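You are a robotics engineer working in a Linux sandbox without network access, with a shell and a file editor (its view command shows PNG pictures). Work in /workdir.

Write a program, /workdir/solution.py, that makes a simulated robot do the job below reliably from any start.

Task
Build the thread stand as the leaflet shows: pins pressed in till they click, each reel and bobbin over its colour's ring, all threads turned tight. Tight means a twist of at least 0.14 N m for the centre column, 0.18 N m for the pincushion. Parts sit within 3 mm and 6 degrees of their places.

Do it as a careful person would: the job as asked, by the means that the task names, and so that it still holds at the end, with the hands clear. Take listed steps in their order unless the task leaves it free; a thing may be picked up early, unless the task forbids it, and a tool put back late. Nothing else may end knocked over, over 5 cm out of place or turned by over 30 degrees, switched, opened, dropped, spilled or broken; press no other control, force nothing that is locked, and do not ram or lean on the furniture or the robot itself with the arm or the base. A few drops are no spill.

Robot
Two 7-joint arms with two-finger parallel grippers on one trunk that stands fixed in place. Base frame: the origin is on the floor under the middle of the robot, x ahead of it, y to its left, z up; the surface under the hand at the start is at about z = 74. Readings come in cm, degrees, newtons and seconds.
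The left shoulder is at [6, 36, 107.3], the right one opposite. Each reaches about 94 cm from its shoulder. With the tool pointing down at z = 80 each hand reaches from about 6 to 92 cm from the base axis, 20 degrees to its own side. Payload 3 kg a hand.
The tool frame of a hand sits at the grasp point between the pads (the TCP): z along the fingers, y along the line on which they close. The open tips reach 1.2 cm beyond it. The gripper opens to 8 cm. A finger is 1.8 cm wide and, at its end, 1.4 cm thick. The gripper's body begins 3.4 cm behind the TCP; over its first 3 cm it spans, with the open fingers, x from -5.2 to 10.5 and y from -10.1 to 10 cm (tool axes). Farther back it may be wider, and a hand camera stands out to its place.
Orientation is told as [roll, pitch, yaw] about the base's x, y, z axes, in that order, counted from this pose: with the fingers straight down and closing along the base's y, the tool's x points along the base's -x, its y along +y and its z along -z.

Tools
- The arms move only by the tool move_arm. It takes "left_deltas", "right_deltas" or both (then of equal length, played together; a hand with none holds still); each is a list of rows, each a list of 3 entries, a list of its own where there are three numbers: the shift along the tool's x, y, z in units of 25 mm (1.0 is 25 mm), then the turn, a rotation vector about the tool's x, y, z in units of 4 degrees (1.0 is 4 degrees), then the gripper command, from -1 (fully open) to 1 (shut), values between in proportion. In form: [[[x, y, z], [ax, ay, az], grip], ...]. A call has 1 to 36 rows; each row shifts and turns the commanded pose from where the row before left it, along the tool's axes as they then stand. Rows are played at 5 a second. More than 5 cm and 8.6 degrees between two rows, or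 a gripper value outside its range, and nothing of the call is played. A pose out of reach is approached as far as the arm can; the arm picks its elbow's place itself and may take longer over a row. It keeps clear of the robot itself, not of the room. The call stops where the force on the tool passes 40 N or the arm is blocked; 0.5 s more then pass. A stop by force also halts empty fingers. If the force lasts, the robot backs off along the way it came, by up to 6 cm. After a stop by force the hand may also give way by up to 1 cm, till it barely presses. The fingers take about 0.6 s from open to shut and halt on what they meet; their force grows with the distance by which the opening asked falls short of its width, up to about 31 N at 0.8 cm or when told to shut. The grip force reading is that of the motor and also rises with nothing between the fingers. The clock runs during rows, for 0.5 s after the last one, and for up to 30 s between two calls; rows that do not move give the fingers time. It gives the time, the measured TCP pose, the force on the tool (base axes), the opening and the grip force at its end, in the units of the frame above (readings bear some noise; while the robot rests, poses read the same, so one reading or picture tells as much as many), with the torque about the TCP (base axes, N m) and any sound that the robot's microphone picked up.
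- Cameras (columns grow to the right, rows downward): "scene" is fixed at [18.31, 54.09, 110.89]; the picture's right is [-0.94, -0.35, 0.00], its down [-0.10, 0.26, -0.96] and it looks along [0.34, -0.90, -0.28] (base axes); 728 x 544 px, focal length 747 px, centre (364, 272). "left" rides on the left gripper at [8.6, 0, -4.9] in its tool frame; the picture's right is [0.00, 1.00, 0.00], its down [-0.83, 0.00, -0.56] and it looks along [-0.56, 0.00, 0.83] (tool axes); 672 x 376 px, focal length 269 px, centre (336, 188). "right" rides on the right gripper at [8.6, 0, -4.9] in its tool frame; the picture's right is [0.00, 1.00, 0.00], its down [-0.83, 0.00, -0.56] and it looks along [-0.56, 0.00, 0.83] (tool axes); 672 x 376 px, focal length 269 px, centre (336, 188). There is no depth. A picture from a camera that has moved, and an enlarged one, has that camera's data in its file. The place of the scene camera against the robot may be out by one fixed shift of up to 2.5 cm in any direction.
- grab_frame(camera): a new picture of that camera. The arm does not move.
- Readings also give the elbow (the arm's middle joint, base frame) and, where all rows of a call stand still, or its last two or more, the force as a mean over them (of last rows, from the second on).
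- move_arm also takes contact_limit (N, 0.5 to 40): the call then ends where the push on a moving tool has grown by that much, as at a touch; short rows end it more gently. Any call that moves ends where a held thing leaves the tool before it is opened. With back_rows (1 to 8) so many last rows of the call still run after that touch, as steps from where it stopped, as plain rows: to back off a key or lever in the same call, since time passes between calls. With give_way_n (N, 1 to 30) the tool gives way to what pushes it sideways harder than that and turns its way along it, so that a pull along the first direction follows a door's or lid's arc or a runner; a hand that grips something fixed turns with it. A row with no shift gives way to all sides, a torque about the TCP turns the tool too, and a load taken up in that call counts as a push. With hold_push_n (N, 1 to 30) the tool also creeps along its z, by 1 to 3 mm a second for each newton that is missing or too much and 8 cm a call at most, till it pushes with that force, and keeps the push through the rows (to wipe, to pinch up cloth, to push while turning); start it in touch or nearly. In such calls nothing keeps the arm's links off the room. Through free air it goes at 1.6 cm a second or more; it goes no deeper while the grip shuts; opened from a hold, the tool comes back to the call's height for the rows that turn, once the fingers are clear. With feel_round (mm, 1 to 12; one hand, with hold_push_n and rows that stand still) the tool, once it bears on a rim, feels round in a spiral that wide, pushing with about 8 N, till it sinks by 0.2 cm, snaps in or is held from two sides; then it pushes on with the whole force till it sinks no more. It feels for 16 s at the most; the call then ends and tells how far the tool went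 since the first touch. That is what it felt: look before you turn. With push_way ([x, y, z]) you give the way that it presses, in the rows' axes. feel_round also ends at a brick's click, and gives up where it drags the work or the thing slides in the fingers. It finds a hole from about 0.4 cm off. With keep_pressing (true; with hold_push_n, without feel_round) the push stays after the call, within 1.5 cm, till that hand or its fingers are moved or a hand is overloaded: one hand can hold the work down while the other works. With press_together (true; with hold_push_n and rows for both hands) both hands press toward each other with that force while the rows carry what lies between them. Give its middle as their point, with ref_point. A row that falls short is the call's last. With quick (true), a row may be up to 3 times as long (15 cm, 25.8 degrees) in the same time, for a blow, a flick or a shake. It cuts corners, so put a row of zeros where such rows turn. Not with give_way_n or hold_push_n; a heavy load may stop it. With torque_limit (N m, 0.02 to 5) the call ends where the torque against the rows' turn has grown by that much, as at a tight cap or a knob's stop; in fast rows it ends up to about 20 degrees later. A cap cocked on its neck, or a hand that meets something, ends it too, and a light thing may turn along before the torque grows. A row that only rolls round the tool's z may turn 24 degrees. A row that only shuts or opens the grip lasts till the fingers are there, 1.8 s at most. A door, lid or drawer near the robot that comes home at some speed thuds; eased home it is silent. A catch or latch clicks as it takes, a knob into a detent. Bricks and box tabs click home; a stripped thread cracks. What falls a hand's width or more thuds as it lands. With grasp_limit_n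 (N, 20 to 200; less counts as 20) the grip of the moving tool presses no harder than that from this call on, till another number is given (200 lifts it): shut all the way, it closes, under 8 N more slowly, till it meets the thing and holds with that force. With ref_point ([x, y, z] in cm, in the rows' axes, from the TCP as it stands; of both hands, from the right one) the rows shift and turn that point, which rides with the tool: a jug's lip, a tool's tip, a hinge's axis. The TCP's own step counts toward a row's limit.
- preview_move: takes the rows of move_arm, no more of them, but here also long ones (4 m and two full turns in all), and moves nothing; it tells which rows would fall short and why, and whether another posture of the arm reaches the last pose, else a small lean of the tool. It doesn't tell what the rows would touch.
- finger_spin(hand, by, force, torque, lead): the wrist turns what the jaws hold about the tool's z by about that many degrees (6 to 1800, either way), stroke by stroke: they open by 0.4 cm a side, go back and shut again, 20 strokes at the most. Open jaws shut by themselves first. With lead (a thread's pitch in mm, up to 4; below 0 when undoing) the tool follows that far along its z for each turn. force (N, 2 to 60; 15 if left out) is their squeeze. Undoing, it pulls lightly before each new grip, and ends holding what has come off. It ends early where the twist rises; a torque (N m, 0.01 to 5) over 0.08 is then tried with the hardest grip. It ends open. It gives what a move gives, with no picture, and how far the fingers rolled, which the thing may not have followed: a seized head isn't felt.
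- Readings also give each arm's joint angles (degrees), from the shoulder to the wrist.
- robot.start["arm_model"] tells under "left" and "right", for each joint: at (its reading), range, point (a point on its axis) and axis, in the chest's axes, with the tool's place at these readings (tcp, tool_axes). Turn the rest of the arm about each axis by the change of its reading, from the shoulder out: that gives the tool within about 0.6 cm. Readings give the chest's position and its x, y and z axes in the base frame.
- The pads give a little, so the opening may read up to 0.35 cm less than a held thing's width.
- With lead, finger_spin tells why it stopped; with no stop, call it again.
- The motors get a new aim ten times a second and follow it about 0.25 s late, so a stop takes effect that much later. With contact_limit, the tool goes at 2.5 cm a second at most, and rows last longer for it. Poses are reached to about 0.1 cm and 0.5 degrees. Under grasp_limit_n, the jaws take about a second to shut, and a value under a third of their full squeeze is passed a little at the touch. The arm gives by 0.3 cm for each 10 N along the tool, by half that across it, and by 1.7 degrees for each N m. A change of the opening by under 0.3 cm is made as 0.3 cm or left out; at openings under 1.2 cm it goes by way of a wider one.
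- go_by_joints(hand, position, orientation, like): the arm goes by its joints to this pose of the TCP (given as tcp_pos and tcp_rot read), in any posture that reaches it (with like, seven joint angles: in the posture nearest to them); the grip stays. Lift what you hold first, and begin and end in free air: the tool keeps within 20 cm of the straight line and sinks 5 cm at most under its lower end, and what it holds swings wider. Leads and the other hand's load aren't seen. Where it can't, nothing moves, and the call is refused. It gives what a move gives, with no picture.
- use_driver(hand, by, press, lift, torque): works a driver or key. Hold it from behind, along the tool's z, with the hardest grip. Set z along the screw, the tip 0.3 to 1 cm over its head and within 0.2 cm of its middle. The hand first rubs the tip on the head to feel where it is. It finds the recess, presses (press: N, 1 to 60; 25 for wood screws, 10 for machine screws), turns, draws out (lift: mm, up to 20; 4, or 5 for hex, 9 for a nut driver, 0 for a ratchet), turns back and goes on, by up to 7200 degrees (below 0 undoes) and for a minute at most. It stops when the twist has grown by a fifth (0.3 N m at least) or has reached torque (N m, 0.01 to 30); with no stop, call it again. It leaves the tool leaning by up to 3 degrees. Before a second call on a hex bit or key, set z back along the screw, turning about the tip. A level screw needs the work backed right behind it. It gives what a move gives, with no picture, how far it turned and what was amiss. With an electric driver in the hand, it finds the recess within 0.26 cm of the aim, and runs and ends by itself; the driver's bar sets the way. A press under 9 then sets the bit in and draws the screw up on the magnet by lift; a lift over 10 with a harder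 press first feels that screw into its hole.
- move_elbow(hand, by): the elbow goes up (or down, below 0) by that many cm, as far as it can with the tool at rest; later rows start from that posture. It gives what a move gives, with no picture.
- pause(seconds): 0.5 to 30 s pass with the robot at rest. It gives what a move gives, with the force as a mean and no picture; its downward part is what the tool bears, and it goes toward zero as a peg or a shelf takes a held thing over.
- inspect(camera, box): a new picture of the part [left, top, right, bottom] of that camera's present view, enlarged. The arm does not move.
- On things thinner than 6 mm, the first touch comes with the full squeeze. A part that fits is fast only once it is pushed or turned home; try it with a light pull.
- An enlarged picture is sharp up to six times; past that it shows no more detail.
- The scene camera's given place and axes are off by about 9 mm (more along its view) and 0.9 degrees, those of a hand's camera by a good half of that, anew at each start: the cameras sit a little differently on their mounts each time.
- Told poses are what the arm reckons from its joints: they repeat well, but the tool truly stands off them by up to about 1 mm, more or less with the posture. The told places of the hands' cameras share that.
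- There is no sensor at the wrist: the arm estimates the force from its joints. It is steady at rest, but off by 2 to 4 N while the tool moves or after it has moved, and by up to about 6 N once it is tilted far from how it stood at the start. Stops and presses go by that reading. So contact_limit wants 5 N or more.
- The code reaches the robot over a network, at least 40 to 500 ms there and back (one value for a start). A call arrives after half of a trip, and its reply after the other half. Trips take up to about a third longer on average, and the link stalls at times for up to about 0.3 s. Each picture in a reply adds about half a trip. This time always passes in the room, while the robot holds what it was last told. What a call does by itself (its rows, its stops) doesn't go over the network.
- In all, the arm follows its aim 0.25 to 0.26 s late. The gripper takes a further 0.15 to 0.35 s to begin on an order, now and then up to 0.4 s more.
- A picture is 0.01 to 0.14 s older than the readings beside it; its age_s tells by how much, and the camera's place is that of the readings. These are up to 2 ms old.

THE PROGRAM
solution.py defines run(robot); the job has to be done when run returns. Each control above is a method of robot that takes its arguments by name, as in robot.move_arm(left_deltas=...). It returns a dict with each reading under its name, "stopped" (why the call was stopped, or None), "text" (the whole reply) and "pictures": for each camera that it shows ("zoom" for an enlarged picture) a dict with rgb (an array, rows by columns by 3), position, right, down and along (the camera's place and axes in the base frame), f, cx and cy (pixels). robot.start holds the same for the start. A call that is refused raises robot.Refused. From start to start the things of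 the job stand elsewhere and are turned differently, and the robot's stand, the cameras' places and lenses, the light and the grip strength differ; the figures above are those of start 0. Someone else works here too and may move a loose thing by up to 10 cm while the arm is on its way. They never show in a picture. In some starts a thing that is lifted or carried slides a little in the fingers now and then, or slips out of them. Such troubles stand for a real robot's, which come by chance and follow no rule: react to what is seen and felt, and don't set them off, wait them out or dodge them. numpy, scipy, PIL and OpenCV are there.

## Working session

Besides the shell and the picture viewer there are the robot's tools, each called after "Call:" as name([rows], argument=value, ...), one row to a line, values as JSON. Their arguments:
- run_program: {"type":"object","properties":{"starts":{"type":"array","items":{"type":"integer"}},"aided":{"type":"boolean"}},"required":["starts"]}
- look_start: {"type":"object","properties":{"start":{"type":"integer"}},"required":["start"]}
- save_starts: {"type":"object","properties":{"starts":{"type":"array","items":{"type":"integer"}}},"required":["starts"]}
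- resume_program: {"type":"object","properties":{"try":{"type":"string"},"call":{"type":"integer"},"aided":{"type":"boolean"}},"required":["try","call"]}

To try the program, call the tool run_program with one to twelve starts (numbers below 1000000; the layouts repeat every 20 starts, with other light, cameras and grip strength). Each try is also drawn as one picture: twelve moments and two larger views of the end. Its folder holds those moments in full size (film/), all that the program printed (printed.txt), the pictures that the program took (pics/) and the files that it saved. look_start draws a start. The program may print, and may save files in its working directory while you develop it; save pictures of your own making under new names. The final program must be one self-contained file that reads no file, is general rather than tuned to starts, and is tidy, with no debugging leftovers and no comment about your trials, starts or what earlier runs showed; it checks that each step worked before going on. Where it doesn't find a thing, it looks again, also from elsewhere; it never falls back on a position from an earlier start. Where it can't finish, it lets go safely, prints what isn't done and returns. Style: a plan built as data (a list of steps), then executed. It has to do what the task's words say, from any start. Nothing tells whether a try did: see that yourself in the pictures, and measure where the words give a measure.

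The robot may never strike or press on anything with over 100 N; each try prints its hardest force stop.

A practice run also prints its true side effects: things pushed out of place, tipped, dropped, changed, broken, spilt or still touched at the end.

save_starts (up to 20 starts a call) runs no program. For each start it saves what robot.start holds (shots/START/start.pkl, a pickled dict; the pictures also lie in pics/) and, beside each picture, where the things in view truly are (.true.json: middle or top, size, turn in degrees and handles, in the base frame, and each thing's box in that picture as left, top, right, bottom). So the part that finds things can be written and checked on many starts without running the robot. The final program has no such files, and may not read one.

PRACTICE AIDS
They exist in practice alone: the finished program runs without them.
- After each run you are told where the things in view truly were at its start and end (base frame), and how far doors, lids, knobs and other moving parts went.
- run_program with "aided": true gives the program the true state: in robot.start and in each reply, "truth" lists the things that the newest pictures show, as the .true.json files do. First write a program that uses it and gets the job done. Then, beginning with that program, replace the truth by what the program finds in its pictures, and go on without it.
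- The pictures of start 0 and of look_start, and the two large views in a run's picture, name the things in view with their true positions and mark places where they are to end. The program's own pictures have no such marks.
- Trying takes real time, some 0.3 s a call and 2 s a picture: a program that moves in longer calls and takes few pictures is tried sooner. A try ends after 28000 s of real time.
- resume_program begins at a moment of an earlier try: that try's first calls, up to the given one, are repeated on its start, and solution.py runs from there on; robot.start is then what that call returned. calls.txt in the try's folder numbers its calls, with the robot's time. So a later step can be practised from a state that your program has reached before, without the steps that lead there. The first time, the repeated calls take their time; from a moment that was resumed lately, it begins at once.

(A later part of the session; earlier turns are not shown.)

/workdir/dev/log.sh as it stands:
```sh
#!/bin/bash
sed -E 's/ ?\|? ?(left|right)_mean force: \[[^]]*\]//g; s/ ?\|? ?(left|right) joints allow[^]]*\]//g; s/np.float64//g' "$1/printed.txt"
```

Call:
run_program(starts=[21,22,23], aided=true)

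```text
start 21: the program ran to its end; ended at 1055 s after 346 calls; force stops 0; side effects: none; picture: runs/015_start21/film.png
truly, at the start (base frame, cm): stand base middle [66.1, -25.9, 75.8], turned 31.0 degrees; red reel middle [82.9, 1.7, 76.1], turned -90.0 degrees; red bobbin middle [56.0, -44.9, 74.6], turned -18.0 degrees; yellow reel middle [54.8, 1.4, 76.1], turned 85.0 degrees; yellow bobbin middle [50.9, -11.5, 74.6], turned -3.0 degrees; blue reel middle [47.2, -6.0, 76.1], turned 7.0 degrees; blue bobbin middle [59.7, -10.9, 74.6], turned 132.0 degrees; green reel middle [69.2, 0.9, 76.1], turned -146.0 degrees; green bobbin middle [50.0, -34.7, 74.6], turned -175.0 degrees; thimble middle [59.4, -54.4, 75.1], turned 23.0 degrees; button dish middle [65.5, -44.5, 74.9], turned 90.0 degrees; reel pin middle [64.5, 3.5, 78.4], turned 90.0 degrees; reel pin middle [64.5, -1.5, 78.4], turned 90.0 degrees; reel pin middle [64.5, -6.5, 78.4], turned 90.0 degrees; reel pin middle [64.5, -11.5, 78.4], turned 90.0 degrees; centre column middle [47.7, -47.3, 75.6], turned 57.0 degrees
truly, at the end (base frame, cm): stand base middle [66.1, -25.8, 75.8], turned 31.0 degrees; red reel middle [62.6, -32.2, 78.6], turned 20.0 degrees; red bobbin middle [62.6, -32.1, 81.3], turned -18.0 degrees; yellow reel middle [58.9, -25.9, 78.6], turned 86.0 degrees; yellow bobbin middle [58.9, -25.8, 81.3], turned -2.0 degrees; blue reel middle [69.6, -19.5, 78.6], turned 7.0 degrees; blue bobbin middle [69.6, -19.6, 81.3], turned 152.0 degrees; green reel middle [73.3, -25.8, 78.6], turned -145.0 degrees; green bobbin middle [73.3, -25.8, 81.3], turned -175.0 degrees; thimble middle [68.6, -29.9, 77.3], turned 63.0 degrees; button dish middle [66.1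, -25.8, 85.6], turned 94.0 degrees; reel pin middle [62.6, -32.1, 79.0], turned 91.0 degrees; reel pin middle [58.9, -25.9, 79.0], turned 100.0 degrees; reel pin middle [69.6, -19.6, 79.0], turned 89.0 degrees; reel pin middle [73.3, -25.8, 79.0], turned 82.0 degrees; centre column middle [66.1, -25.8, 81.3], turned -91.0 degrees
.07 J[-1 24 11 112 -6 44 13] 
  333 t911 r move_a3  [66.83 -25.85 90.13] [0.1 0.1 0.6] F[0 0 -1] w4.07 J[-1 24 11 112 -6 44 13] 
  334 t913 r move_a11 {'contact_limit': 7} [66.86 -25.78 89.64] [0.1 0.1 0.6] F[-0 1 -2] w4.07 J[-1 25 11 112 -6 44 13] stopped in row 7 (right hand): the force on the tool changed by as much as was asked; the commanded pose now lies on the row's line, as far along as the tool got
  335 t915 r pause {'seconds': 0.8} [66.86 -25.78 89.64] [0.1 0.1 0.6] F[-0 1 -1] w4.07 J[-1 25 11 112 -6 44 13] 
   lower False above 1.21 lead 1.25 gap 0.00 (6s)
  336 t916 r move_a3  [66.86 -25.78 90.14] [0.1 0.1 0.6] F[-0 0 -1] w4.07 J[-1 24 11 112 -6 44 13] 
  337 t917 r move_a4  [66.04 -25.87 90.22] [0.3 0.5 0.7] F[1 0 -1] w4.07 J[-1 23 11 114 -6 44 13] 
  338 t920 r move_a11 {'contact_limit': 7} [66.08 -25.84 88.95] [0.2 0.4 0.7] F[-1 1 -1] w4.07 J[-1 25 11 114 -6 43 13] stopped in row 8 (right hand): the force on the tool changed by as much as was asked; the commanded pose now lies on the row's line, as far along as the tool got
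  339 t921 r pause {'seconds': 0.8} [66.08 -25.84 88.95] [0.3 0.5 0.7] F[-1 1 -1] w4.07 J[-1 25 11 114 -6 43 13] 
   lower True above 0.52 lead 1.25 gap 0.00 (6s)
  340 t975 r finger {'by': 720, 'force': 20, 'torque': 0.3, 'lead': 1.25} [66.07 -25.85 88.71] [1.5 0.3 0.3] F[0 2 -0] w6.21 J[10 24 -0 114 2 42 7] fingers rolled: 720.0 | strokes: 6
  341 t1031 r finger {'by': 720, 'force': 20, 'torque': 0.3, 'lead': 1.25} [66.08 -25.87 88.52] [1.7 0.7 -0.3] F[-0 0 1] w6.21 J[9 25 -0 114 3 42 8] fingers rolled: 720.0 | strokes: 6
  342 t1045 r finger {'by': 720, 'force': 20, 'torque': 0.3, 'lead': 1.25} [66.06 -25.86 88.54] [1.4 1.0 -21.7] F[-0 -0 -1] w6.28 J[13 24 -4 114 5 42 28] fingers rolled: 12.0 | strokes: 2 | stopped: the twist at the wrist rose to the torque asked for
  343 t1047 r move_a3  [66.06 -25.87 88.54] [1.4 1.0 -21.7] F[-0 -0 -1] w5.38 J[13 24 -4 114 5 42 28] 
  344 t1048 r move_a6  [66.07 -25.84 92.02] [1.4 1.0 -21.7] F[-0 1 -1] w5.38 J[13 21 -4 114 4 46 28] 
  345 picture is_seated/attempt
   track_stand True [66.10 -25.85 74.04] 30.6 [0.02 0.01] [0.00 0.00] [0.00 0.00] [0.08 0.14] [0.00 0.00] [0.14 0.22] [0.00 0.00] [0.00 0.00] 
seated? Match(edges=np.float64(0.7562781335174584), colour=np.float64(1.0000000283831643), shown=np.float64(0.9999999999999997)) [-0.07 -0.   -0.07]
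  346 t1054 r move_a21  [37.92 -50.34 107.83] [0.0 -0.2 0.1] F[1 0 -1] w5.38 J[-6 -38 -17 152 -11 65 -14] 
=== END calls 346 wall 882

start 22: the program ran to its end; ended at 36 s after 11 calls; force stops 0; side effects: none; picture: runs/015_start22/film.png
truly, at the start (base frame, cm): stand base middle [44.3, -20.1, 75.8], turned -84.0 degrees; red reel middle [58.9, 2.9, 76.1], turned -19.0 degrees; red bobbin middle [57.1, -26.3, 74.6], turned 80.0 degrees; yellow reel middle [33.0, -8.7, 76.1], turned -17.0 degrees; yellow bobbin middle [60.9, 10.7, 74.6], turned -75.0 degrees; blue reel middle [44.3, 9.5, 76.1], turned -57.0 degrees; blue bobbin middle [31.3, -13.9, 74.6], turned 12.0 degrees; green reel middle [44.0, -5.6, 76.1], turned 77.0 degrees; green bobbin middle [44.3, -0.1, 74.6], turned -6.0 degrees; thimble middle [62.9, -18.3, 75.1], turned -23.0 degrees; button dish middle [57.8, -43.4, 74.9], turned -105.0 degrees; reel pin middle [49.5, 8.5, 78.4], turned 90.0 degrees; reel pin middle [49.5, 3.5, 78.4], turned 90.0 degrees; reel pin middle [49.5, -1.5, 78.4], turned 90.0 degrees; reel pin middle [49.5, -6.5, 78.4], turned 90.0 degrees; centre column middle [43.2, -45.8, 75.6], turned -11.0 degrees
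truly, at the end (base frame, cm): stand base middle [44.3, -20.1, 75.8], turned -84.0 degrees; red reel middle [58.9, 2.9, 76.1], turned -19.0 degrees; red bobbin middle [57.1, -26.3, 74.6], turned 80.0 degrees; yellow reel middle [33.0, -8.7, 76.1], turned -17.0 degrees; yellow bobbin middle [60.9, 10.7, 74.6], turned -75.0 degrees; blue reel middle [44.3, 9.5, 76.1], turned -57.0 degrees; blue bobbin middle [31.3, -13.9, 74.6], turned 12.0 degrees; green reel middle [44.0, -5.6, 76.1], turned 77.0 degrees; green bobbin middle [44.3, -0.1, 74.6], turned -6.0 degrees; thimble middle [62.9, -18.3, 75.1], turned -23.0 degrees; button dish middle [57.8, -43.4, 74.9], turned -105.0 degrees; reel pin middle [49.5, 8.5, 78.4], turned 90.0 degrees; reel pin middle [49.5, 3.5, 78.4], turned 90.0 degrees; reel pin middle [49.5, -1.5, 78.4], turned 90.0 degrees; reel pin middle [49.5, -6.5, 78.4], turned 90.0 degrees; centre column middle [43.2, -45.8, 75.6], turned -11.0 degrees
    1 t1 r move_a3  [46.86 -46.83 108.64] [0.0 -0.1 0.0] F[-0 0 -0] w8.00 J[-15 -22 -0 140 -0 63 -15] 
    2 t2 l move_a3  [40.88 3.55 106.02] [-0.1 0.0 0.2] F[-0 0 -0] w8.00 J[35 -12 8 133 2 58 42] 
    3 t8 l move_a24  [38.04 50.37 108.08] [-0.1 0.0 0.1] F[-0 1 -1] w8.00 J[5 -40 -26 151 -18 68 -8] 
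    4 t11 r move_a12  [40.96 -36.07 106.95] [0.0 -0.1 -0.1] F[-1 2 1] w0.00 J[-8 -36 8 153 5 63 -4] 
    5 picture survey/run
    6 t15 r move_a18  [40.94 -4.03 106.99] [0.0 -0.1 -0.2] F[-1 1 -1] w0.00 J[5 -16 36 133 10 60 35] 
    7 picture survey/run
   seek base True [44.75 -20.38 74.00] ax[0.00 0.00 1.00] [0.61 0.62 2.00] (6s)
   seek rack True [49.44 -0.14 74.00] ax[0.00 0.00 1.00] [0.48 1.00 1.97] 
   seek leaflet False None 
    8 t25 r move_a14  [47.94 -22.07 106.99] [-0.1 14.9 -0.2] F[-0 2 0] w0.00 J[-4 -10 20 127 7 77 12] 
    9 picture survey/run
   seek base True [44.74 -20.38 74.00] ax[0.00 0.00 1.00] [0.64 0.65 3.00] (3s)
   seek rack True [49.41 -0.04 74.00] ax[0.00 0.00 1.00] [0.51 1.00 2.98] 
   seek leaflet False None 
   10 t35 r move_a16  [43.96 -48.02 107.05] [0.1 -4.8 24.9] F[-1 1 -1] w0.00 J[-15 -28 -4 148 2 57 -44] 
   11 picture survey/run
   seek base True [44.73 -20.36 74.00] ax[0.00 0.00 1.00] [0.63 0.63 4.00] (6s)
   seek rack True [49.41 -0.06 74.00] ax[0.00 0.00 1.00] [0.46 1.00 3.92] (3s)
   seek leaflet False None 
Traceback (most recent call last):
  File "solution.py", line 1693, in run
    try: _run(_Robot(robot))
         ~~~~^^^^^^^^^^^^^^^
  File "solution.py", line 1606, in run
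    job.survey()
    ~~~~~~~~~~^^
  File "solution.py", line 1324, in survey
    raise Trouble("the base, the rack and the leaflet are not all in sight")
<run_path>.Trouble: the base, the rack and the leaflet are not all in sight

=== END calls 11 wall 42

start 23: the program ran to its end; ended at 1119 s after 399 calls; force stops 0; side effects: none; picture: runs/015_start23/film.png
truly, at the start (base frame, cm): stand base middle [66.2, -29.0, 75.8], turned 160.0 degrees; red reel middle [54.2, 0.4, 76.1], turned 13.0 degrees; red bobbin middle [50.0, -16.1, 74.6], turned -89.0 degrees; yellow reel middle [70.8, 6.2, 76.1], turned -172.0 degrees; yellow bobbin middle [58.2, -6.3, 74.6], turned -121.0 degrees; blue reel middle [48.4, -1.0, 76.1], turned 29.0 degrees; blue bobbin middle [57.9, -14.8, 74.6], turned 146.0 degrees; green reel middle [44.9, -22.5, 76.1], turned 7.0 degrees; green bobbin middle [51.0, -30.9, 74.6], turned 27.0 degrees; thimble middle [70.8, -45.2, 75.1], turned -140.0 degrees; button dish middle [59.2, -46.6, 74.9], turned -180.0 degrees; reel pin middle [64.5, -1.5, 78.4], turned 90.0 degrees; reel pin middle [64.5, -6.5, 78.4], turned 90.0 degrees; reel pin middle [64.5, -11.5, 78.4], turned 90.0 degrees; reel pin middle [64.5, -16.5, 78.4], turned 90.0 degrees; centre column middle [55.2, -59.2, 75.6], turned 11.0 degrees
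truly, at the end (base frame, cm): stand base middle [66.2, -29.0, 75.8], turned 160.0 degrees; red reel middle [73.3, -27.6, 78.6], turned 14.0 degrees; red bobbin middle [73.3, -27.6, 81.3], turned -87.0 degrees; yellow reel middle [70.8, -34.4, 78.6], turned 168.0 degrees; yellow bobbin middle [70.9, -34.5, 81.3], turned -122.0 degrees; blue reel middle [59.2, -30.4, 78.6], turned 25.0 degrees; blue bobbin middle [59.2, -30.3, 81.3], turned 140.0 degrees; green reel middle [61.5, -23.6, 78.6], turned 7.0 degrees; green bobbin middle [61.6, -23.5, 81.3], turned -33.0 degrees; thimble middle [67.8, -24.5, 77.3], turned 1.0 degrees; button dish middle [66.2, -28.9, 85.6], turned -174.0 degrees; reel pin middle [73.3, -27.7, 79.0], turned 90.0 degrees; reel pin middle [70.8, -34.4, 79.0], turned 79.0 degrees; reel pin middle [59.2, -30.3, 79.0], turned 107.0 degrees; reel pin middle [61.5, -23.5, 79.0], turned 106.0 degrees; centre column middle [66.2, -29.0, 81.3], turned -119.0 degrees
[0.7 0.6 0.4] F[1 0 1] w4.07 J[1 23 5 115 -2 43 7] 
   lower False above 1.22 lead 1.25 gap 0.00 (6s)
  387 t980 r move_a5  [65.74 -29.11 91.04] [0.7 0.6 0.4] F[-2 0 -0] w4.07 J[1 21 5 115 -2 44 7] 
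pincushion: the pincushion doesn't go in
  388 t982 r move_a8  [66.17 -29.07 90.74] [0.3 0.4 0.4] F[0 -0 -0] w4.07 J[2 22 5 114 -2 44 8] 
  389 picture line_up/engage
   load [-0.1  -0.01  3.19] 0.8326335363216752 [-0.18 -0.02  3.25] [ 0.  0. -1.] 0.8630950342001257
   measure_load [-0.10 -0.01 3.19] ax[0.01 0.01 -1.00] [0.83 1.00 0.73] 
   track_stand True [66.26 -28.96 74.01] 160.4 [0.00 0.00] [0.03 0.02] [0.00 0.00] [0.00 0.00] [0.00 0.00] [0.00 0.00] [0.00 0.00] [0.00 0.00] 
  390 t985 r move_a4  [66.14 -28.97 90.07] [0.3 0.4 0.4] F[1 -1 0] w4.07 J[2 22 5 115 -2 43 8] 
  391 t987 r move_a11 {'contact_limit': 7} [65.98 -28.98 88.87] [0.3 0.6 0.4] F[-1 -0 0] w4.07 J[2 24 5 115 -2 42 8] stopped in row 7 (right hand): the force on the tool changed by as much as was asked; the commanded pose now lies on the row's line, as far along as the tool got
  392 t988 r pause {'seconds': 0.8} [65.98 -28.99 88.87] [0.3 0.5 0.4] F[-4 0 1] w4.07 J[2 24 5 115 -2 42 8] 
   lower True above 0.52 lead 1.25 gap 0.00 (6s)
  393 t1042 r finger {'by': 720, 'force': 20, 'torque': 0.3, 'lead': 1.25} [66.19 -28.97 88.63] [1.0 0.1 0.3] F[0 -0 0] w6.19 J[18 24 -12 115 9 42 0] fingers rolled: 720.0 | strokes: 6
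  394 t1096 r finger {'by': 720, 'force': 20, 'torque': 0.3, 'lead': 1.25} [66.13 -28.98 88.52] [1.4 0.7 -0.2] F[-1 0 -1] w6.19 J[17 25 -11 114 9 42 0] fingers rolled: 720.0 | strokes: 6
  395 t1109 r finger {'by': 720, 'force': 20, 'torque': 0.3, 'lead': 1.25} [66.16 -28.98 88.52] [1.1 1.3 -12.7] F[1 2 -0] w6.19 J[19 25 -13 114 10 43 12] fingers rolled: 2.0 | strokes: 2 | stopped: the twist at the wrist rose to the torque asked for
  396 t1111 r move_a3  [66.16 -28.98 88.52] [1.1 1.3 -12.7] F[1 2 0] w5.40 J[19 25 -13 114 10 43 12] 
  397 t1113 r move_a6  [66.14 -29.03 92.03] [1.1 1.3 -12.7] F[1 0 -2] w5.40 J[19 21 -14 114 9 47 13] 
  398 picture is_seated/attempt
   track_stand True [66.22 -28.92 74.01] 160.4 [0.00 0.00] [0.00 0.00] [0.00 0.00] [0.00 0.00] [0.00 0.00] [0.00 0.00] [0.00 0.00] [0.00 0.00] 
seated? Match(edges=np.float64(0.8225124713801248), colour=np.float64(1.0000000283831643), shown=np.float64(0.9999999999999997)) [-0.11 -0.06 -0.02]
  399 t1119 r move_a21  [38.01 -50.41 107.92] [0.0 0.0 0.0] F[1 0 -1] w5.40 J[2 -39 -23 151 -16 67 -10] 
=== END calls 399 wall 947
```

View /workdir/runs/015_start21/film.png

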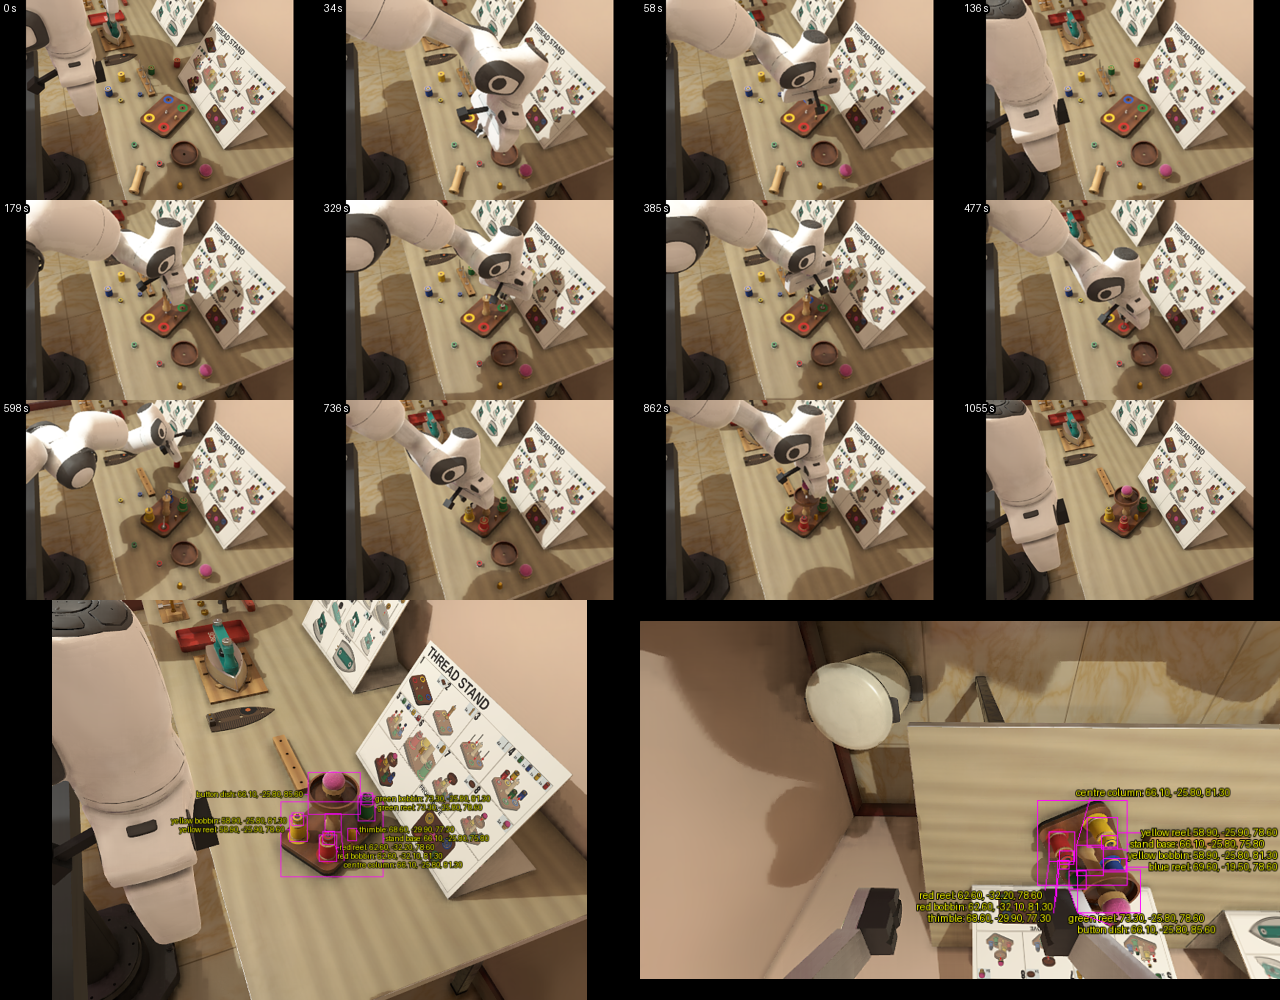

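```bash
cd /workdir; for r in 015_start21 015_start23; do echo $r; dev/log.sh runs/$r | grep -E "^===|lower|load \[|seated|SEATED|^[a-z].*: |next_move" | cut -c1-150 | sed 's/Match(edges=//; s/colour=//; s/shown=//' | sed -E 's/([0-9]\.[0-9]{2})[0-9]+/\1/g'; done
```

```text
015_start21
=== centre column call 32 wall 126
   next_move centre column right cost 3.6 yaw 57 tilt 45 roll 0 RELAY [48.62 -47.01 74.00] ax[0.00 0.00 1.00] (5s)
   load [3.76 0.03 4.52] 0.58 [3.69 0.05 4.67] [-0.71 -0.   -0.7 ] 0.61
   measure_load [3.76 0.03 4.52] ax[-0.71 -0.00 -0.70] [0.59 1.00 0.47] 
   lower True above 0.02 lead 0.00 gap -0.10 
   next_move centre column right cost 1.6 yaw 0 tilt 0 roll 0 direct 
   load [-0.01 -0.03  8.61] 0.73 [-0.01 -0.01  8.62] [ 0.  0. -1.] 0.73
   measure_load [-0.01 -0.03 8.61] ax[0.00 0.00 -1.00] [0.73 1.00 0.85] 
   lower True above 0.47 lead 1.40 gap 0.00 
   61 picture is_seated/attempt
seated? (0.77), (0.99), (0.99)) [ 0.01 -0.01 -0.05]
=== pin for the green ring call 61 wall 239
   next_move pin for the green ring right cost 1.8 yaw 50 tilt 0 roll 0 direct 
   load [-0.14 -0.01  6.69] 0.64 [-0.34 -0.02  6.66] [ 0.19 -0.   -0.98] 0.59
   measure_load [-0.14 -0.01 6.69] ax[-0.00 0.00 -1.00] [0.65 1.00 0.80] 
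   lower False above 1.02 lead 1.10 gap 0.00 
   load [-0.03  0.02  6.69] 0.65 [-0.69  0.01  7.16] [ 0.16 -0.   -0.99] 0.64
   measure_load [-0.03 0.02 6.69] ax[-0.00 0.00 -1.00] [0.65 1.00 0.82] 
   lower True above 0.48 lead 1.10 gap 0.00 (3s)
   83 picture is_seated/attempt
seated? (0.76), (1.0), (0.94)) [ 0.01 -0.01  0.09]
=== pin for the blue ring call 83 wall 273
   next_move pin for the blue ring right cost 1.8 yaw 100 tilt -0 roll 0 direct 
   load [-0.04  0.03  6.71] 0.73 [-1.12  0.05  7.38] [ 0.31 -0.01 -0.95] 0.68
   measure_load [-0.04 0.03 6.71] ax[0.01 0.00 -1.00] [0.74 1.00 0.83] 
   lower False above 1.00 lead 1.10 gap 0.00 (3s)
   load [-0.07  0.01  6.71] 0.70 [-0.81  0.04  7.2 ] [ 0.22 -0.01 -0.98] 0.68
   measure_load [-0.07 0.01 6.71] ax[0.01 0.00 -1.00] [0.71 1.00 0.80] 
   lower False above 1.01 lead 1.10 gap 0.00 (3s)
   lower True above 0.56 lead 1.10 gap 0.00 
  113 picture is_seated/attempt
seated? (0.67), (1.0), (0.94)) [0.04 0.03 0.11]
=== pin for the yellow ring call 113 wall 315
   next_move pin for the yellow ring right cost 1.8 yaw 130 tilt -0 roll 0 direct 
   load [-0.05  0.04  6.59] 0.83 [0.08 0.04 6.4 ] [ 0.04 -0.   -1.  ] 0.80
   measure_load [-0.05 0.04 6.59] ax[0.01 -0.00 -1.00] [0.83 1.00 0.80] 
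   lower False above 0.99 lead 1.10 gap 0.00 (3s)
   load [-0.07  0.02  6.59] 0.83 [-0.74  0.04  6.95] [ 0.23 -0.01 -0.97] 0.72
   measure_load [-0.07 0.02 6.59] ax[0.01 -0.00 -1.00] [0.83 1.00 0.80] 
   lower True above 0.47 lead 1.10 gap 0.00 (3s)
  137 picture is_seated/attempt
seated? (0.73), (1.0), (0.94)) [-0.    0.02  0.15]
=== pin for the red ring call 137 wall 353
   next_move pin for the red ring right cost 1.9 yaw 20 tilt 0 roll 0 direct 
   load [0.04 0.   6.75] 0.70 [-0.25  0.02  7.07] [-0.05 -0.   -1.  ] 0.71
   measure_load [0.04 0.00 6.75] ax[0.00 -0.00 -1.00] [0.71 1.00 0.80] 
   lower True above 0.50 lead 1.10 gap 0.00 (4s)
  152 picture is_seated/attempt
seated? (0.79), (1.0), (0.94)) [ 0.01 -0.02  0.12]
=== green reel call 152 wall 385
   next_move green reel right cost 2.5 yaw 140 tilt -0 roll 0 direct 
   load [-0.03  0.02  3.85] 0.88 [0.02 0.01 3.82] [ 0. -0. -1.] 0.85
   measure_load [-0.03 0.02 3.85] ax[-0.00 -0.00 -1.00] [0.88 1.00 0.90] 
   lower True above 0.03 lead 6.30 gap 0.10 (6s)
  165 picture is_seated/attempt
seated? (0.84), (0.91), (0.90)) [ 0.05  0.05 -0.  ]
=== blue reel call 165 wall 411
   next_move blue reel right cost 2.5 yaw 20 tilt 0 roll 0 direct 
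   load [ 0.09 -0.04  3.78] 0.83 [-0.19 -0.01  3.9 ] [ 0.01 -0.   -1.  ] 0.90
   measure_load [0.09 -0.04 3.78] ax[-0.01 0.00 -1.00] [0.83 1.00 0.93] 
   lower True above -0.02 lead 6.30 gap 0.10 (7s)
  177 picture is_seated/attempt
seated? (0.84), (0.98), (0.90)) [ 0.05  0.1  -0.02]
=== yellow reel call 177 wall 439
   next_move yellow reel right cost 2.5 yaw 140 tilt -0 roll 0 direct 
   load [-0.02 -0.01  3.63] 0.81 [-0.04 -0.01  3.63] [ 0.  0. -1.] 0.81
   measure_load [-0.02 -0.01 3.63] ax[0.00 0.00 -1.00] [0.85 0.93 0.96] 
   lower True above 0.02 lead 6.30 gap 0.10 (7s)
  191 picture is_seated/attempt
seated? (0.86), (0.88), (0.90)) [-0.03 -0.   -0.02]
=== red reel call 191 wall 467
   next_move red reel right cost 5.5 yaw 170 tilt 32 roll 0 direct 
   load [-2.04  0.01  3.3 ] 0.92 [-2.05  0.    3.29] [ 0.53 -0.   -0.85] 0.92
   measure_load [-2.04 0.01 3.30] ax[0.53 -0.00 -0.85] [0.92 1.00 0.94] 
   lower True above -0.01 lead 6.30 gap 0.10 (6s)
  204 picture is_seated/attempt
seated? (0.91), (1.00), (0.91)) [ 0.02 -0.14 -0.01]
=== green bobbin call 204 wall 502
   next_move green bobbin right cost 2.1 yaw 30 tilt 0 roll 0 direct 
green bobbin: not in the expected place: green bobbin
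   next_move green bobbin right cost 2.1 yaw 140 tilt -0 roll 0 direct 
   load [-0.17 -0.    1.36] 0.85 [-0.22  0.01  1.39] [ 0.   -0.01 -1.  ] 0.85
   measure_load [-0.17 -0.00 1.36] ax[0.00 0.00 -1.00] [0.91 0.92 0.78] 
   lower True above 0.16 lead 2.10 gap 0.10 
  221 picture is_seated/attempt
seated? (0.86), (1.00), (0.84)) [ 0.01  0.04 -0.04]
=== blue bobbin call 221 wall 530
   next_move blue bobbin right cost 2.1 yaw 0 tilt 0 roll 0 direct 
   load [ 0.04 -0.02  1.28] 0.91 [-0.06 -0.02  1.34] [ 0.01 -0.   -1.  ] 0.92
   measure_load [0.04 -0.02 1.28] ax[-0.00 -0.00 -1.00] [0.92 1.00 0.80] 
   lower True above 0.04 lead 2.10 gap 0.10 
  234 picture is_seated/attempt
seated? (0.89), (1.00), (0.85)) [ 0.04  0.01 -0.08]
=== yellow bobbin call 234 wall 551
   next_move yellow bobbin right cost 2.1 yaw 30 tilt 0 roll 0 direct 
   load [ 0.06 -0.02  1.41] 0.86 [ 0.01 -0.02  1.44] [ 0. -0. -1.] 0.86
   measure_load [0.06 -0.02 1.41] ax[0.00 -0.00 -1.00] [0.90 0.94 0.79] 
   lower True above 0.12 lead 2.10 gap 0.10 
  248 picture is_seated/attempt
seated? (0.90), (0.94), (0.85)) [ 0.01  0.08 -0.06]
=== red bobbin call 248 wall 572
   next_move red bobbin right cost 2.0 yaw 20 tilt 0 roll 0 direct 
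   load [ 0.13 -0.02  1.42] 0.89 [ 0.07 -0.02  1.46] [-0.  0. -1.] 0.90
   measure_load [0.13 -0.02 1.42] ax[-0.00 0.00 -1.00] [0.89 1.00 0.82] 
   lower True above 0.05 lead 2.10 gap 0.10 (4s)
  260 picture is_seated/attempt
seated? (0.91), (1.00), (0.85)) [0.14 0.07 0.03]
=== thimble call 260 wall 593
   next_move thimble right cost 6.6 yaw -100 tilt 45 roll 0 direct 
   load [-1.76 -0.02  1.64] 0.59 [-1.59 -0.03  1.51] [ 0.72 -0.   -0.7 ] 0.61
   measure_load [-1.76 -0.02 1.64] ax[0.71 -0.00 -0.70] [0.60 1.00 0.50] 
   lower True above 0.06 lead 1.50 gap 0.10 (3s)
  272 picture is_seated/attempt
seated? (0.88), (0.95), (0.81)) [0.08 0.05 0.14]
=== button dish call 272 wall 615
   next_move button dish right cost 2.2 yaw 140 tilt -0 roll 0 direct 
button dish: the fingers missed the button dish
   next_move button dish right cost 2.2 yaw 70 tilt 0 roll 0 direct 
   load [ 0.22 -4.51  2.11] 0.61 [ 0.17 -4.58  2.15] [ 0. -0. -1.] 0.65
   measure_load [0.22 -4.51 2.11] ax[-0.00 -0.00 -1.00] [0.65 0.93 0.83] 
   lower True above 0.07 lead 1.70 gap 0.10 
  293 picture is_seated/attempt
seated? (0.73), (0.92), (0.84)) [ 0.05  0.06 -0.09]
=== pincushion call 293 wall 647
   next_move pincushion right cost 1.4 yaw 0 tilt 0 roll 0 direct 
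   load [ 0.23 -0.05  3.24] 0.68 [-0.04 -0.02  3.3 ] [ 0.05 -0.   -1.  ] 0.68
   measure_load [0.23 -0.05 3.24] ax[0.00 0.00 -1.00] [0.69 1.00 0.84] 
   lower False above 1.22 lead 1.25 gap 0.00 (5s)
   load [ 0.2  -0.06  3.24] 0.67 [-0.05 -0.03  3.29] [ 0.05 -0.01 -1.  ] 0.65
   measure_load [0.20 -0.06 3.24] ax[0.00 0.00 -1.00] [0.67 1.00 0.84] 
   lower False above 1.20 lead 1.25 gap 0.00 (5s)
   lower False above 1.20 lead 1.25 gap 0.00 (4s)
   lower False above 1.21 lead 1.25 gap 0.00 (5s)
   lower False above 1.21 lead 1.25 gap 0.00 (5s)
   lower False above 1.22 lead 1.25 gap 0.00 (5s)
   lower False above 1.21 lead 1.25 gap 0.00 (6s)
   lower True above 0.52 lead 1.25 gap 0.00 (6s)
  345 picture is_seated/attempt
seated? (0.75), (1.00), (0.99)) [-0.07 -0.   -0.07]
=== END calls 346 wall 882
015_start23
=== centre column call 33 wall 106
   next_move centre column right cost 3.9 yaw 11 tilt 45 roll 0 RELAY [54.90 -57.69 74.00] ax[0.00 0.00 1.00] (4s)
   load [3.61 0.01 4.57] 0.58 [3.62 0.02 4.57] [-0.71 -0.   -0.7 ] 0.59
   measure_load [3.61 0.01 4.57] ax[-0.71 0.00 -0.71] [0.58 1.00 0.46] 
   lower True above 0.01 lead 0.00 gap -0.10 
   next_move centre column right cost 1.5 yaw 0 tilt 0 roll 0 direct 
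   load [0.02 0.05 8.85] 0.75 [0.01 0.08 8.85] [ 0.   -0.01 -1.  ] 0.80
   measure_load [0.02 0.05 8.85] ax[0.00 -0.00 -1.00] [0.76 1.00 0.85] 
   lower True above 0.48 lead 1.40 gap 0.00 
   62 picture is_seated/attempt
seated? (0.82), (1.00), (0.99)) [ 0.01  0.   -0.02]
=== pin for the green ring call 62 wall 219
   next_move pin for the green ring right cost 1.8 yaw 70 tilt 0 roll 0 direct 
   load [-0.05  0.02  6.66] 0.69 [-1.12  0.03  7.33] [ 0.36  0.01 -0.93] 0.67
   measure_load [-0.05 0.02 6.66] ax[-0.00 -0.00 -1.00] [0.69 1.00 0.82] 
   lower False above 1.04 lead 1.10 gap 0.00 
   load [-0.06  0.01  6.66] 0.75 [-0.76 -0.02  7.12] [ 0.28  0.01 -0.96] 0.73
   measure_load [-0.06 0.01 6.66] ax[-0.00 -0.00 -1.00] [0.75 1.00 0.80] 
   lower False above 1.04 lead 1.10 gap 0.00 (3s)
   lower False above 1.05 lead 1.10 gap 0.00 
   lower False above 1.02 lead 1.10 gap 0.00 
   lower False above 1.04 lead 1.10 gap 0.00 
   lower False above 1.02 lead 1.10 gap 0.00 
   lower False above 1.00 lead 1.10 gap 0.00 
   lower False above 1.03 lead 1.10 gap 0.00 (3s)
pin for the green ring: the pin for the green ring doesn't go in
   load [0.02 0.03 6.66] 0.78 [-0.31  0.03  6.73] [ 0.18  0.   -0.98] 0.72
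   measure_load [0.02 0.03 6.66] ax[-0.00 -0.00 -1.00] [0.78 1.00 0.82] 
   lower False above 1.03 lead 1.10 gap 0.00 
   load [-0.05  0.05  6.66] 0.74 [-0.86 -0.    7.21] [ 0.28  0.02 -0.96] 0.77
   measure_load [-0.05 0.05 6.66] ax[-0.00 -0.00 -1.00] [0.75 1.00 0.78] 
   lower False above 1.01 lead 1.10 gap 0.00 
   lower True above 0.56 lead 1.10 gap 0.00 (3s)
  134 picture is_seated/attempt
seated? (0.84), (1.0), (0.94)) [ 0.04 -0.01  0.11]
=== pin for the blue ring call 134 wall 317
   next_move pin for the blue ring right cost 1.9 yaw 130 tilt -0 roll 0 direct 
   load [-0.1  -0.02  6.67] 0.82 [-0.67 -0.01  6.95] [ 0.26  0.01 -0.97] 0.75
   measure_load [-0.10 -0.02 6.67] ax[0.00 -0.00 -1.00] [0.83 1.00 0.80] 
   lower True above 0.54 lead 1.10 gap 0.00 (4s)
  149 picture is_seated/attempt
seated? (0.76), (1.0), (0.94)) [0.01 0.   0.06]
=== pin for the yellow ring call 149 wall 345
   next_move pin for the yellow ring right cost 1.9 yaw 100 tilt -0 roll 0 direct 
   load [0.1  0.   6.84] 0.77 [-0.59 -0.04  7.4 ] [ 0.16  0.01 -0.99] 0.74
   measure_load [0.10 0.00 6.84] ax[0.00 0.00 -1.00] [0.78 1.00 0.83] 
   lower True above 0.60 lead 1.10 gap 0.00 (4s)
  166 picture is_seated/attempt
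seated? (0.79), (1.0), (0.94)) [ 0.04 -0.01  0.15]
=== pin for the red ring call 166 wall 374
   next_move pin for the red ring right cost 1.8 yaw -30 tilt 0 roll 0 direct 
   load [ 0.04 -0.04  6.66] 0.70 [-0.86 -0.01  7.34] [ 0.2  -0.   -0.98] 0.67
   measure_load [0.04 -0.04 6.66] ax[-0.00 -0.00 -1.00] [0.71 1.00 0.79] 
   lower True above 0.53 lead 1.10 gap 0.00 
  183 picture is_seated/attempt
seated? (0.70), (1.0), (0.94)) [0.03 0.03 0.1 ]
=== green reel call 183 wall 399
   next_move green reel right cost 2.7 yaw -10 tilt 0 roll 0 direct 
   load [-0.06  0.01  3.86] 0.86 [-0.05  0.01  3.86] [-0. -0. -1.] 0.86
   measure_load [-0.06 0.01 3.86] ax[-0.00 -0.01 -1.00] [0.87 1.00 0.90] 
   lower True above 0.03 lead 6.30 gap 0.10 (6s)
  198 picture is_seated/attempt
seated? (0.87), (1.00), (0.90)) [ 0.01 -0.04  0.03]
=== blue reel call 198 wall 428
   next_move blue reel right cost 2.5 yaw 40 tilt 0 roll 0 direct 
blue reel: not in the expected place: blue reel
   next_move blue reel right cost 2.6 yaw 150 tilt -0 roll 0 direct 
   load [-0.07  0.    3.74] 0.90 [-0.04  0.    3.72] [ 0.    0.01 -1.  ] 0.90
   measure_load [-0.07 0.00 3.74] ax[0.00 0.01 -1.00] [0.91 1.00 0.96] 
   lower True above 0.03 lead 6.30 gap 0.10 (6s)
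  215 picture is_seated/attempt
seated? (0.93), (1.00), (0.90)) [ 0.03 -0.05  0.02]
=== yellow reel call 215 wall 459
   next_move yellow reel right cost 2.9 yaw 110 tilt -0 roll 0 direct 
   load [-0.01  0.05  3.82] 0.69 [-0.07  0.05  3.86] [ 0.  0. -1.] 0.75
   measure_load [-0.01 0.05 3.82] ax[0.00 0.00 -1.00] [0.75 0.89 0.95] 
   lower True above 0.05 lead 6.30 gap 0.10 (8s)
  230 picture is_seated/attempt
seated? (0.84), (0.89), (0.90)) [-0.06  0.05  0.01]
=== red reel call 230 wall 493
   next_move red reel right cost 2.4 yaw 150 tilt -0 roll 0 direct 
   load [0.08 0.06 3.84] 0.82 [0.01 0.05 3.88] [-0. -0. -1.] 0.86
   measure_load [0.08 0.06 3.84] ax[-0.01 -0.00 -1.00] [0.83 1.00 0.93] 
   lower True above 0.24 lead 6.30 gap 0.10 (7s)
  242 picture is_seated/attempt
seated? (0.89), (0.99), (0.90)) [0.02 0.08 0.02]
=== green bobbin call 242 wall 520
   next_move green bobbin right cost 2.6 yaw 40 tilt 0 roll 0 direct 
   load [-0.13 -0.03  1.47] 0.93 [-0.13 -0.03  1.43] [ 0.03  0.   -1.  ] 0.94
   measure_load [-0.13 -0.03 1.47] ax[-0.00 0.01 -1.00] [0.94 0.99 0.75] 
   lower True above 0.09 lead 2.10 gap 0.10 (3s)
  257 picture is_seated/attempt
seated? (0.94), (1.00), (0.85)) [-0.01  0.01 -0.01]
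=== blue bobbin call 257 wall 546
   next_move blue bobbin right cost 2.1 yaw 160 tilt -0 roll 0 direct 
   load [0.03 0.04 1.53] 0.95 [-0.02  0.03  1.56] [-0.  0. -1.] 0.95
   measure_load [0.03 0.04 1.53] ax[-0.00 -0.00 -1.00] [0.96 1.00 0.80] 
   lower True above 0.10 lead 2.10 gap 0.10 
  269 picture is_seated/attempt
seated? (0.90), (1.00), (0.85)) [-0.04 -0.03 -0.04]
=== yellow bobbin call 269 wall 569
   next_move yellow bobbin right cost 2.0 yaw -10 tilt 0 roll 0 direct 
   load [-0.06 -0.03  1.53] 0.86 [-0.47 -0.05  1.75] [ 0.03  0.01 -1.  ] 0.89
   measure_load [-0.06 -0.03 1.53] ax[-0.00 0.01 -1.00] [0.88 0.98 0.75] 
   lower True above 0.14 lead 2.10 gap 0.10 
  281 picture is_seated/attempt
seated? (0.92), (1.00), (0.84)) [ 0.06 -0.06 -0.  ]
=== red bobbin call 281 wall 594
   next_move red bobbin right cost 2.1 yaw -20 tilt 0 roll 0 direct 
   load [-0.02 -0.03  1.5 ] 0.92 [-0.07 -0.03  1.54] [-0.  0. -1.] 0.94
   measure_load [-0.02 -0.03 1.50] ax[0.00 0.00 -1.00] [0.93 1.00 0.76] 
   lower True above 0.04 lead 2.10 gap 0.10 
  293 picture is_seated/attempt
seated? (0.91), (1.00), (0.85)) [ 0.08  0.05 -0.03]
=== thimble call 293 wall 615
   next_move thimble right cost 6.5 yaw -70 tilt 45 roll 0 direct 
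   load [-1.59  0.01  1.63] 0.62 [-1.44  0.01  1.52] [ 0.71  0.01 -0.7 ] 0.62
   measure_load [-1.59 0.01 1.63] ax[0.71 0.00 -0.71] [0.63 0.98 0.50] 
   lower True above 0.12 lead 1.50 gap 0.10 
  306 picture is_seated/attempt
seated? (0.91), (0.88), (0.79)) [-0.02  0.    0.14]
=== button dish call 306 wall 640
   next_move button dish right cost 2.2 yaw 70 tilt 0 roll 0 direct 
button dish: the fingers missed the button dish
   next_move button dish right cost 2.2 yaw 100 tilt -0 roll 0 direct 
button dish: the fingers missed the button dish
   next_move button dish right cost 2.2 yaw 40 tilt 0 roll 0 direct 
button dish: the fingers missed the button dish
   next_move button dish right cost 2.2 yaw -30 tilt 0 roll 0 direct 
   load [-0.11  4.48  1.98] 0.63 [-0.11  4.49  1.98] [-0.    0.01 -1.  ] 0.66
   measure_load [-0.11 4.48 1.98] ax[-0.00 0.00 -1.00] [0.70 0.87 0.74] 
   lower True above 0.09 lead 1.70 gap 0.10 
  340 picture is_seated/attempt
seated? (0.88), (0.96), (0.85)) [ 0.05  0.08 -0.04]
=== pincushion call 340 wall 685
   next_move pincushion right cost 1.6 yaw 0 tilt 0 roll 0 direct 
   load [-0.01 -0.05  3.19] 0.76 [-0.23 -0.05  3.25] [ 0.03  0.01 -1.  ] 0.85
   measure_load [-0.01 -0.05 3.19] ax[0.01 0.01 -1.00] [0.76 1.00 0.76] 
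   lower False above 1.20 lead 1.25 gap 0.00 (5s)
   load [-0.05 -0.03  3.19] 0.76 [-0.24 -0.02  3.22] [ 0.03  0.01 -1.  ] 0.84
   measure_load [-0.05 -0.03 3.19] ax[0.01 0.01 -1.00] [0.77 1.00 0.76] 
   lower False above 1.19 lead 1.25 gap 0.00 (6s)
   lower False above 1.20 lead 1.25 gap 0.00 (6s)
   lower False above 1.20 lead 1.25 gap 0.00 (6s)
   lower False above 1.19 lead 1.25 gap 0.00 (5s)
   lower False above 1.19 lead 1.25 gap 0.00 (6s)
   lower False above 1.19 lead 1.25 gap 0.00 (5s)
   lower False above 1.22 lead 1.25 gap 0.00 (6s)
pincushion: the pincushion doesn't go in
   load [-0.1  -0.01  3.19] 0.83 [-0.18 -0.02  3.25] [ 0.  0. -1.] 0.86
   measure_load [-0.10 -0.01 3.19] ax[0.01 0.01 -1.00] [0.83 1.00 0.73] 
   lower True above 0.52 lead 1.25 gap 0.00 (6s)
  398 picture is_seated/attempt
seated? (0.82), (1.00), (0.99)) [-0.11 -0.06 -0.02]
=== END calls 399 wall 947
```

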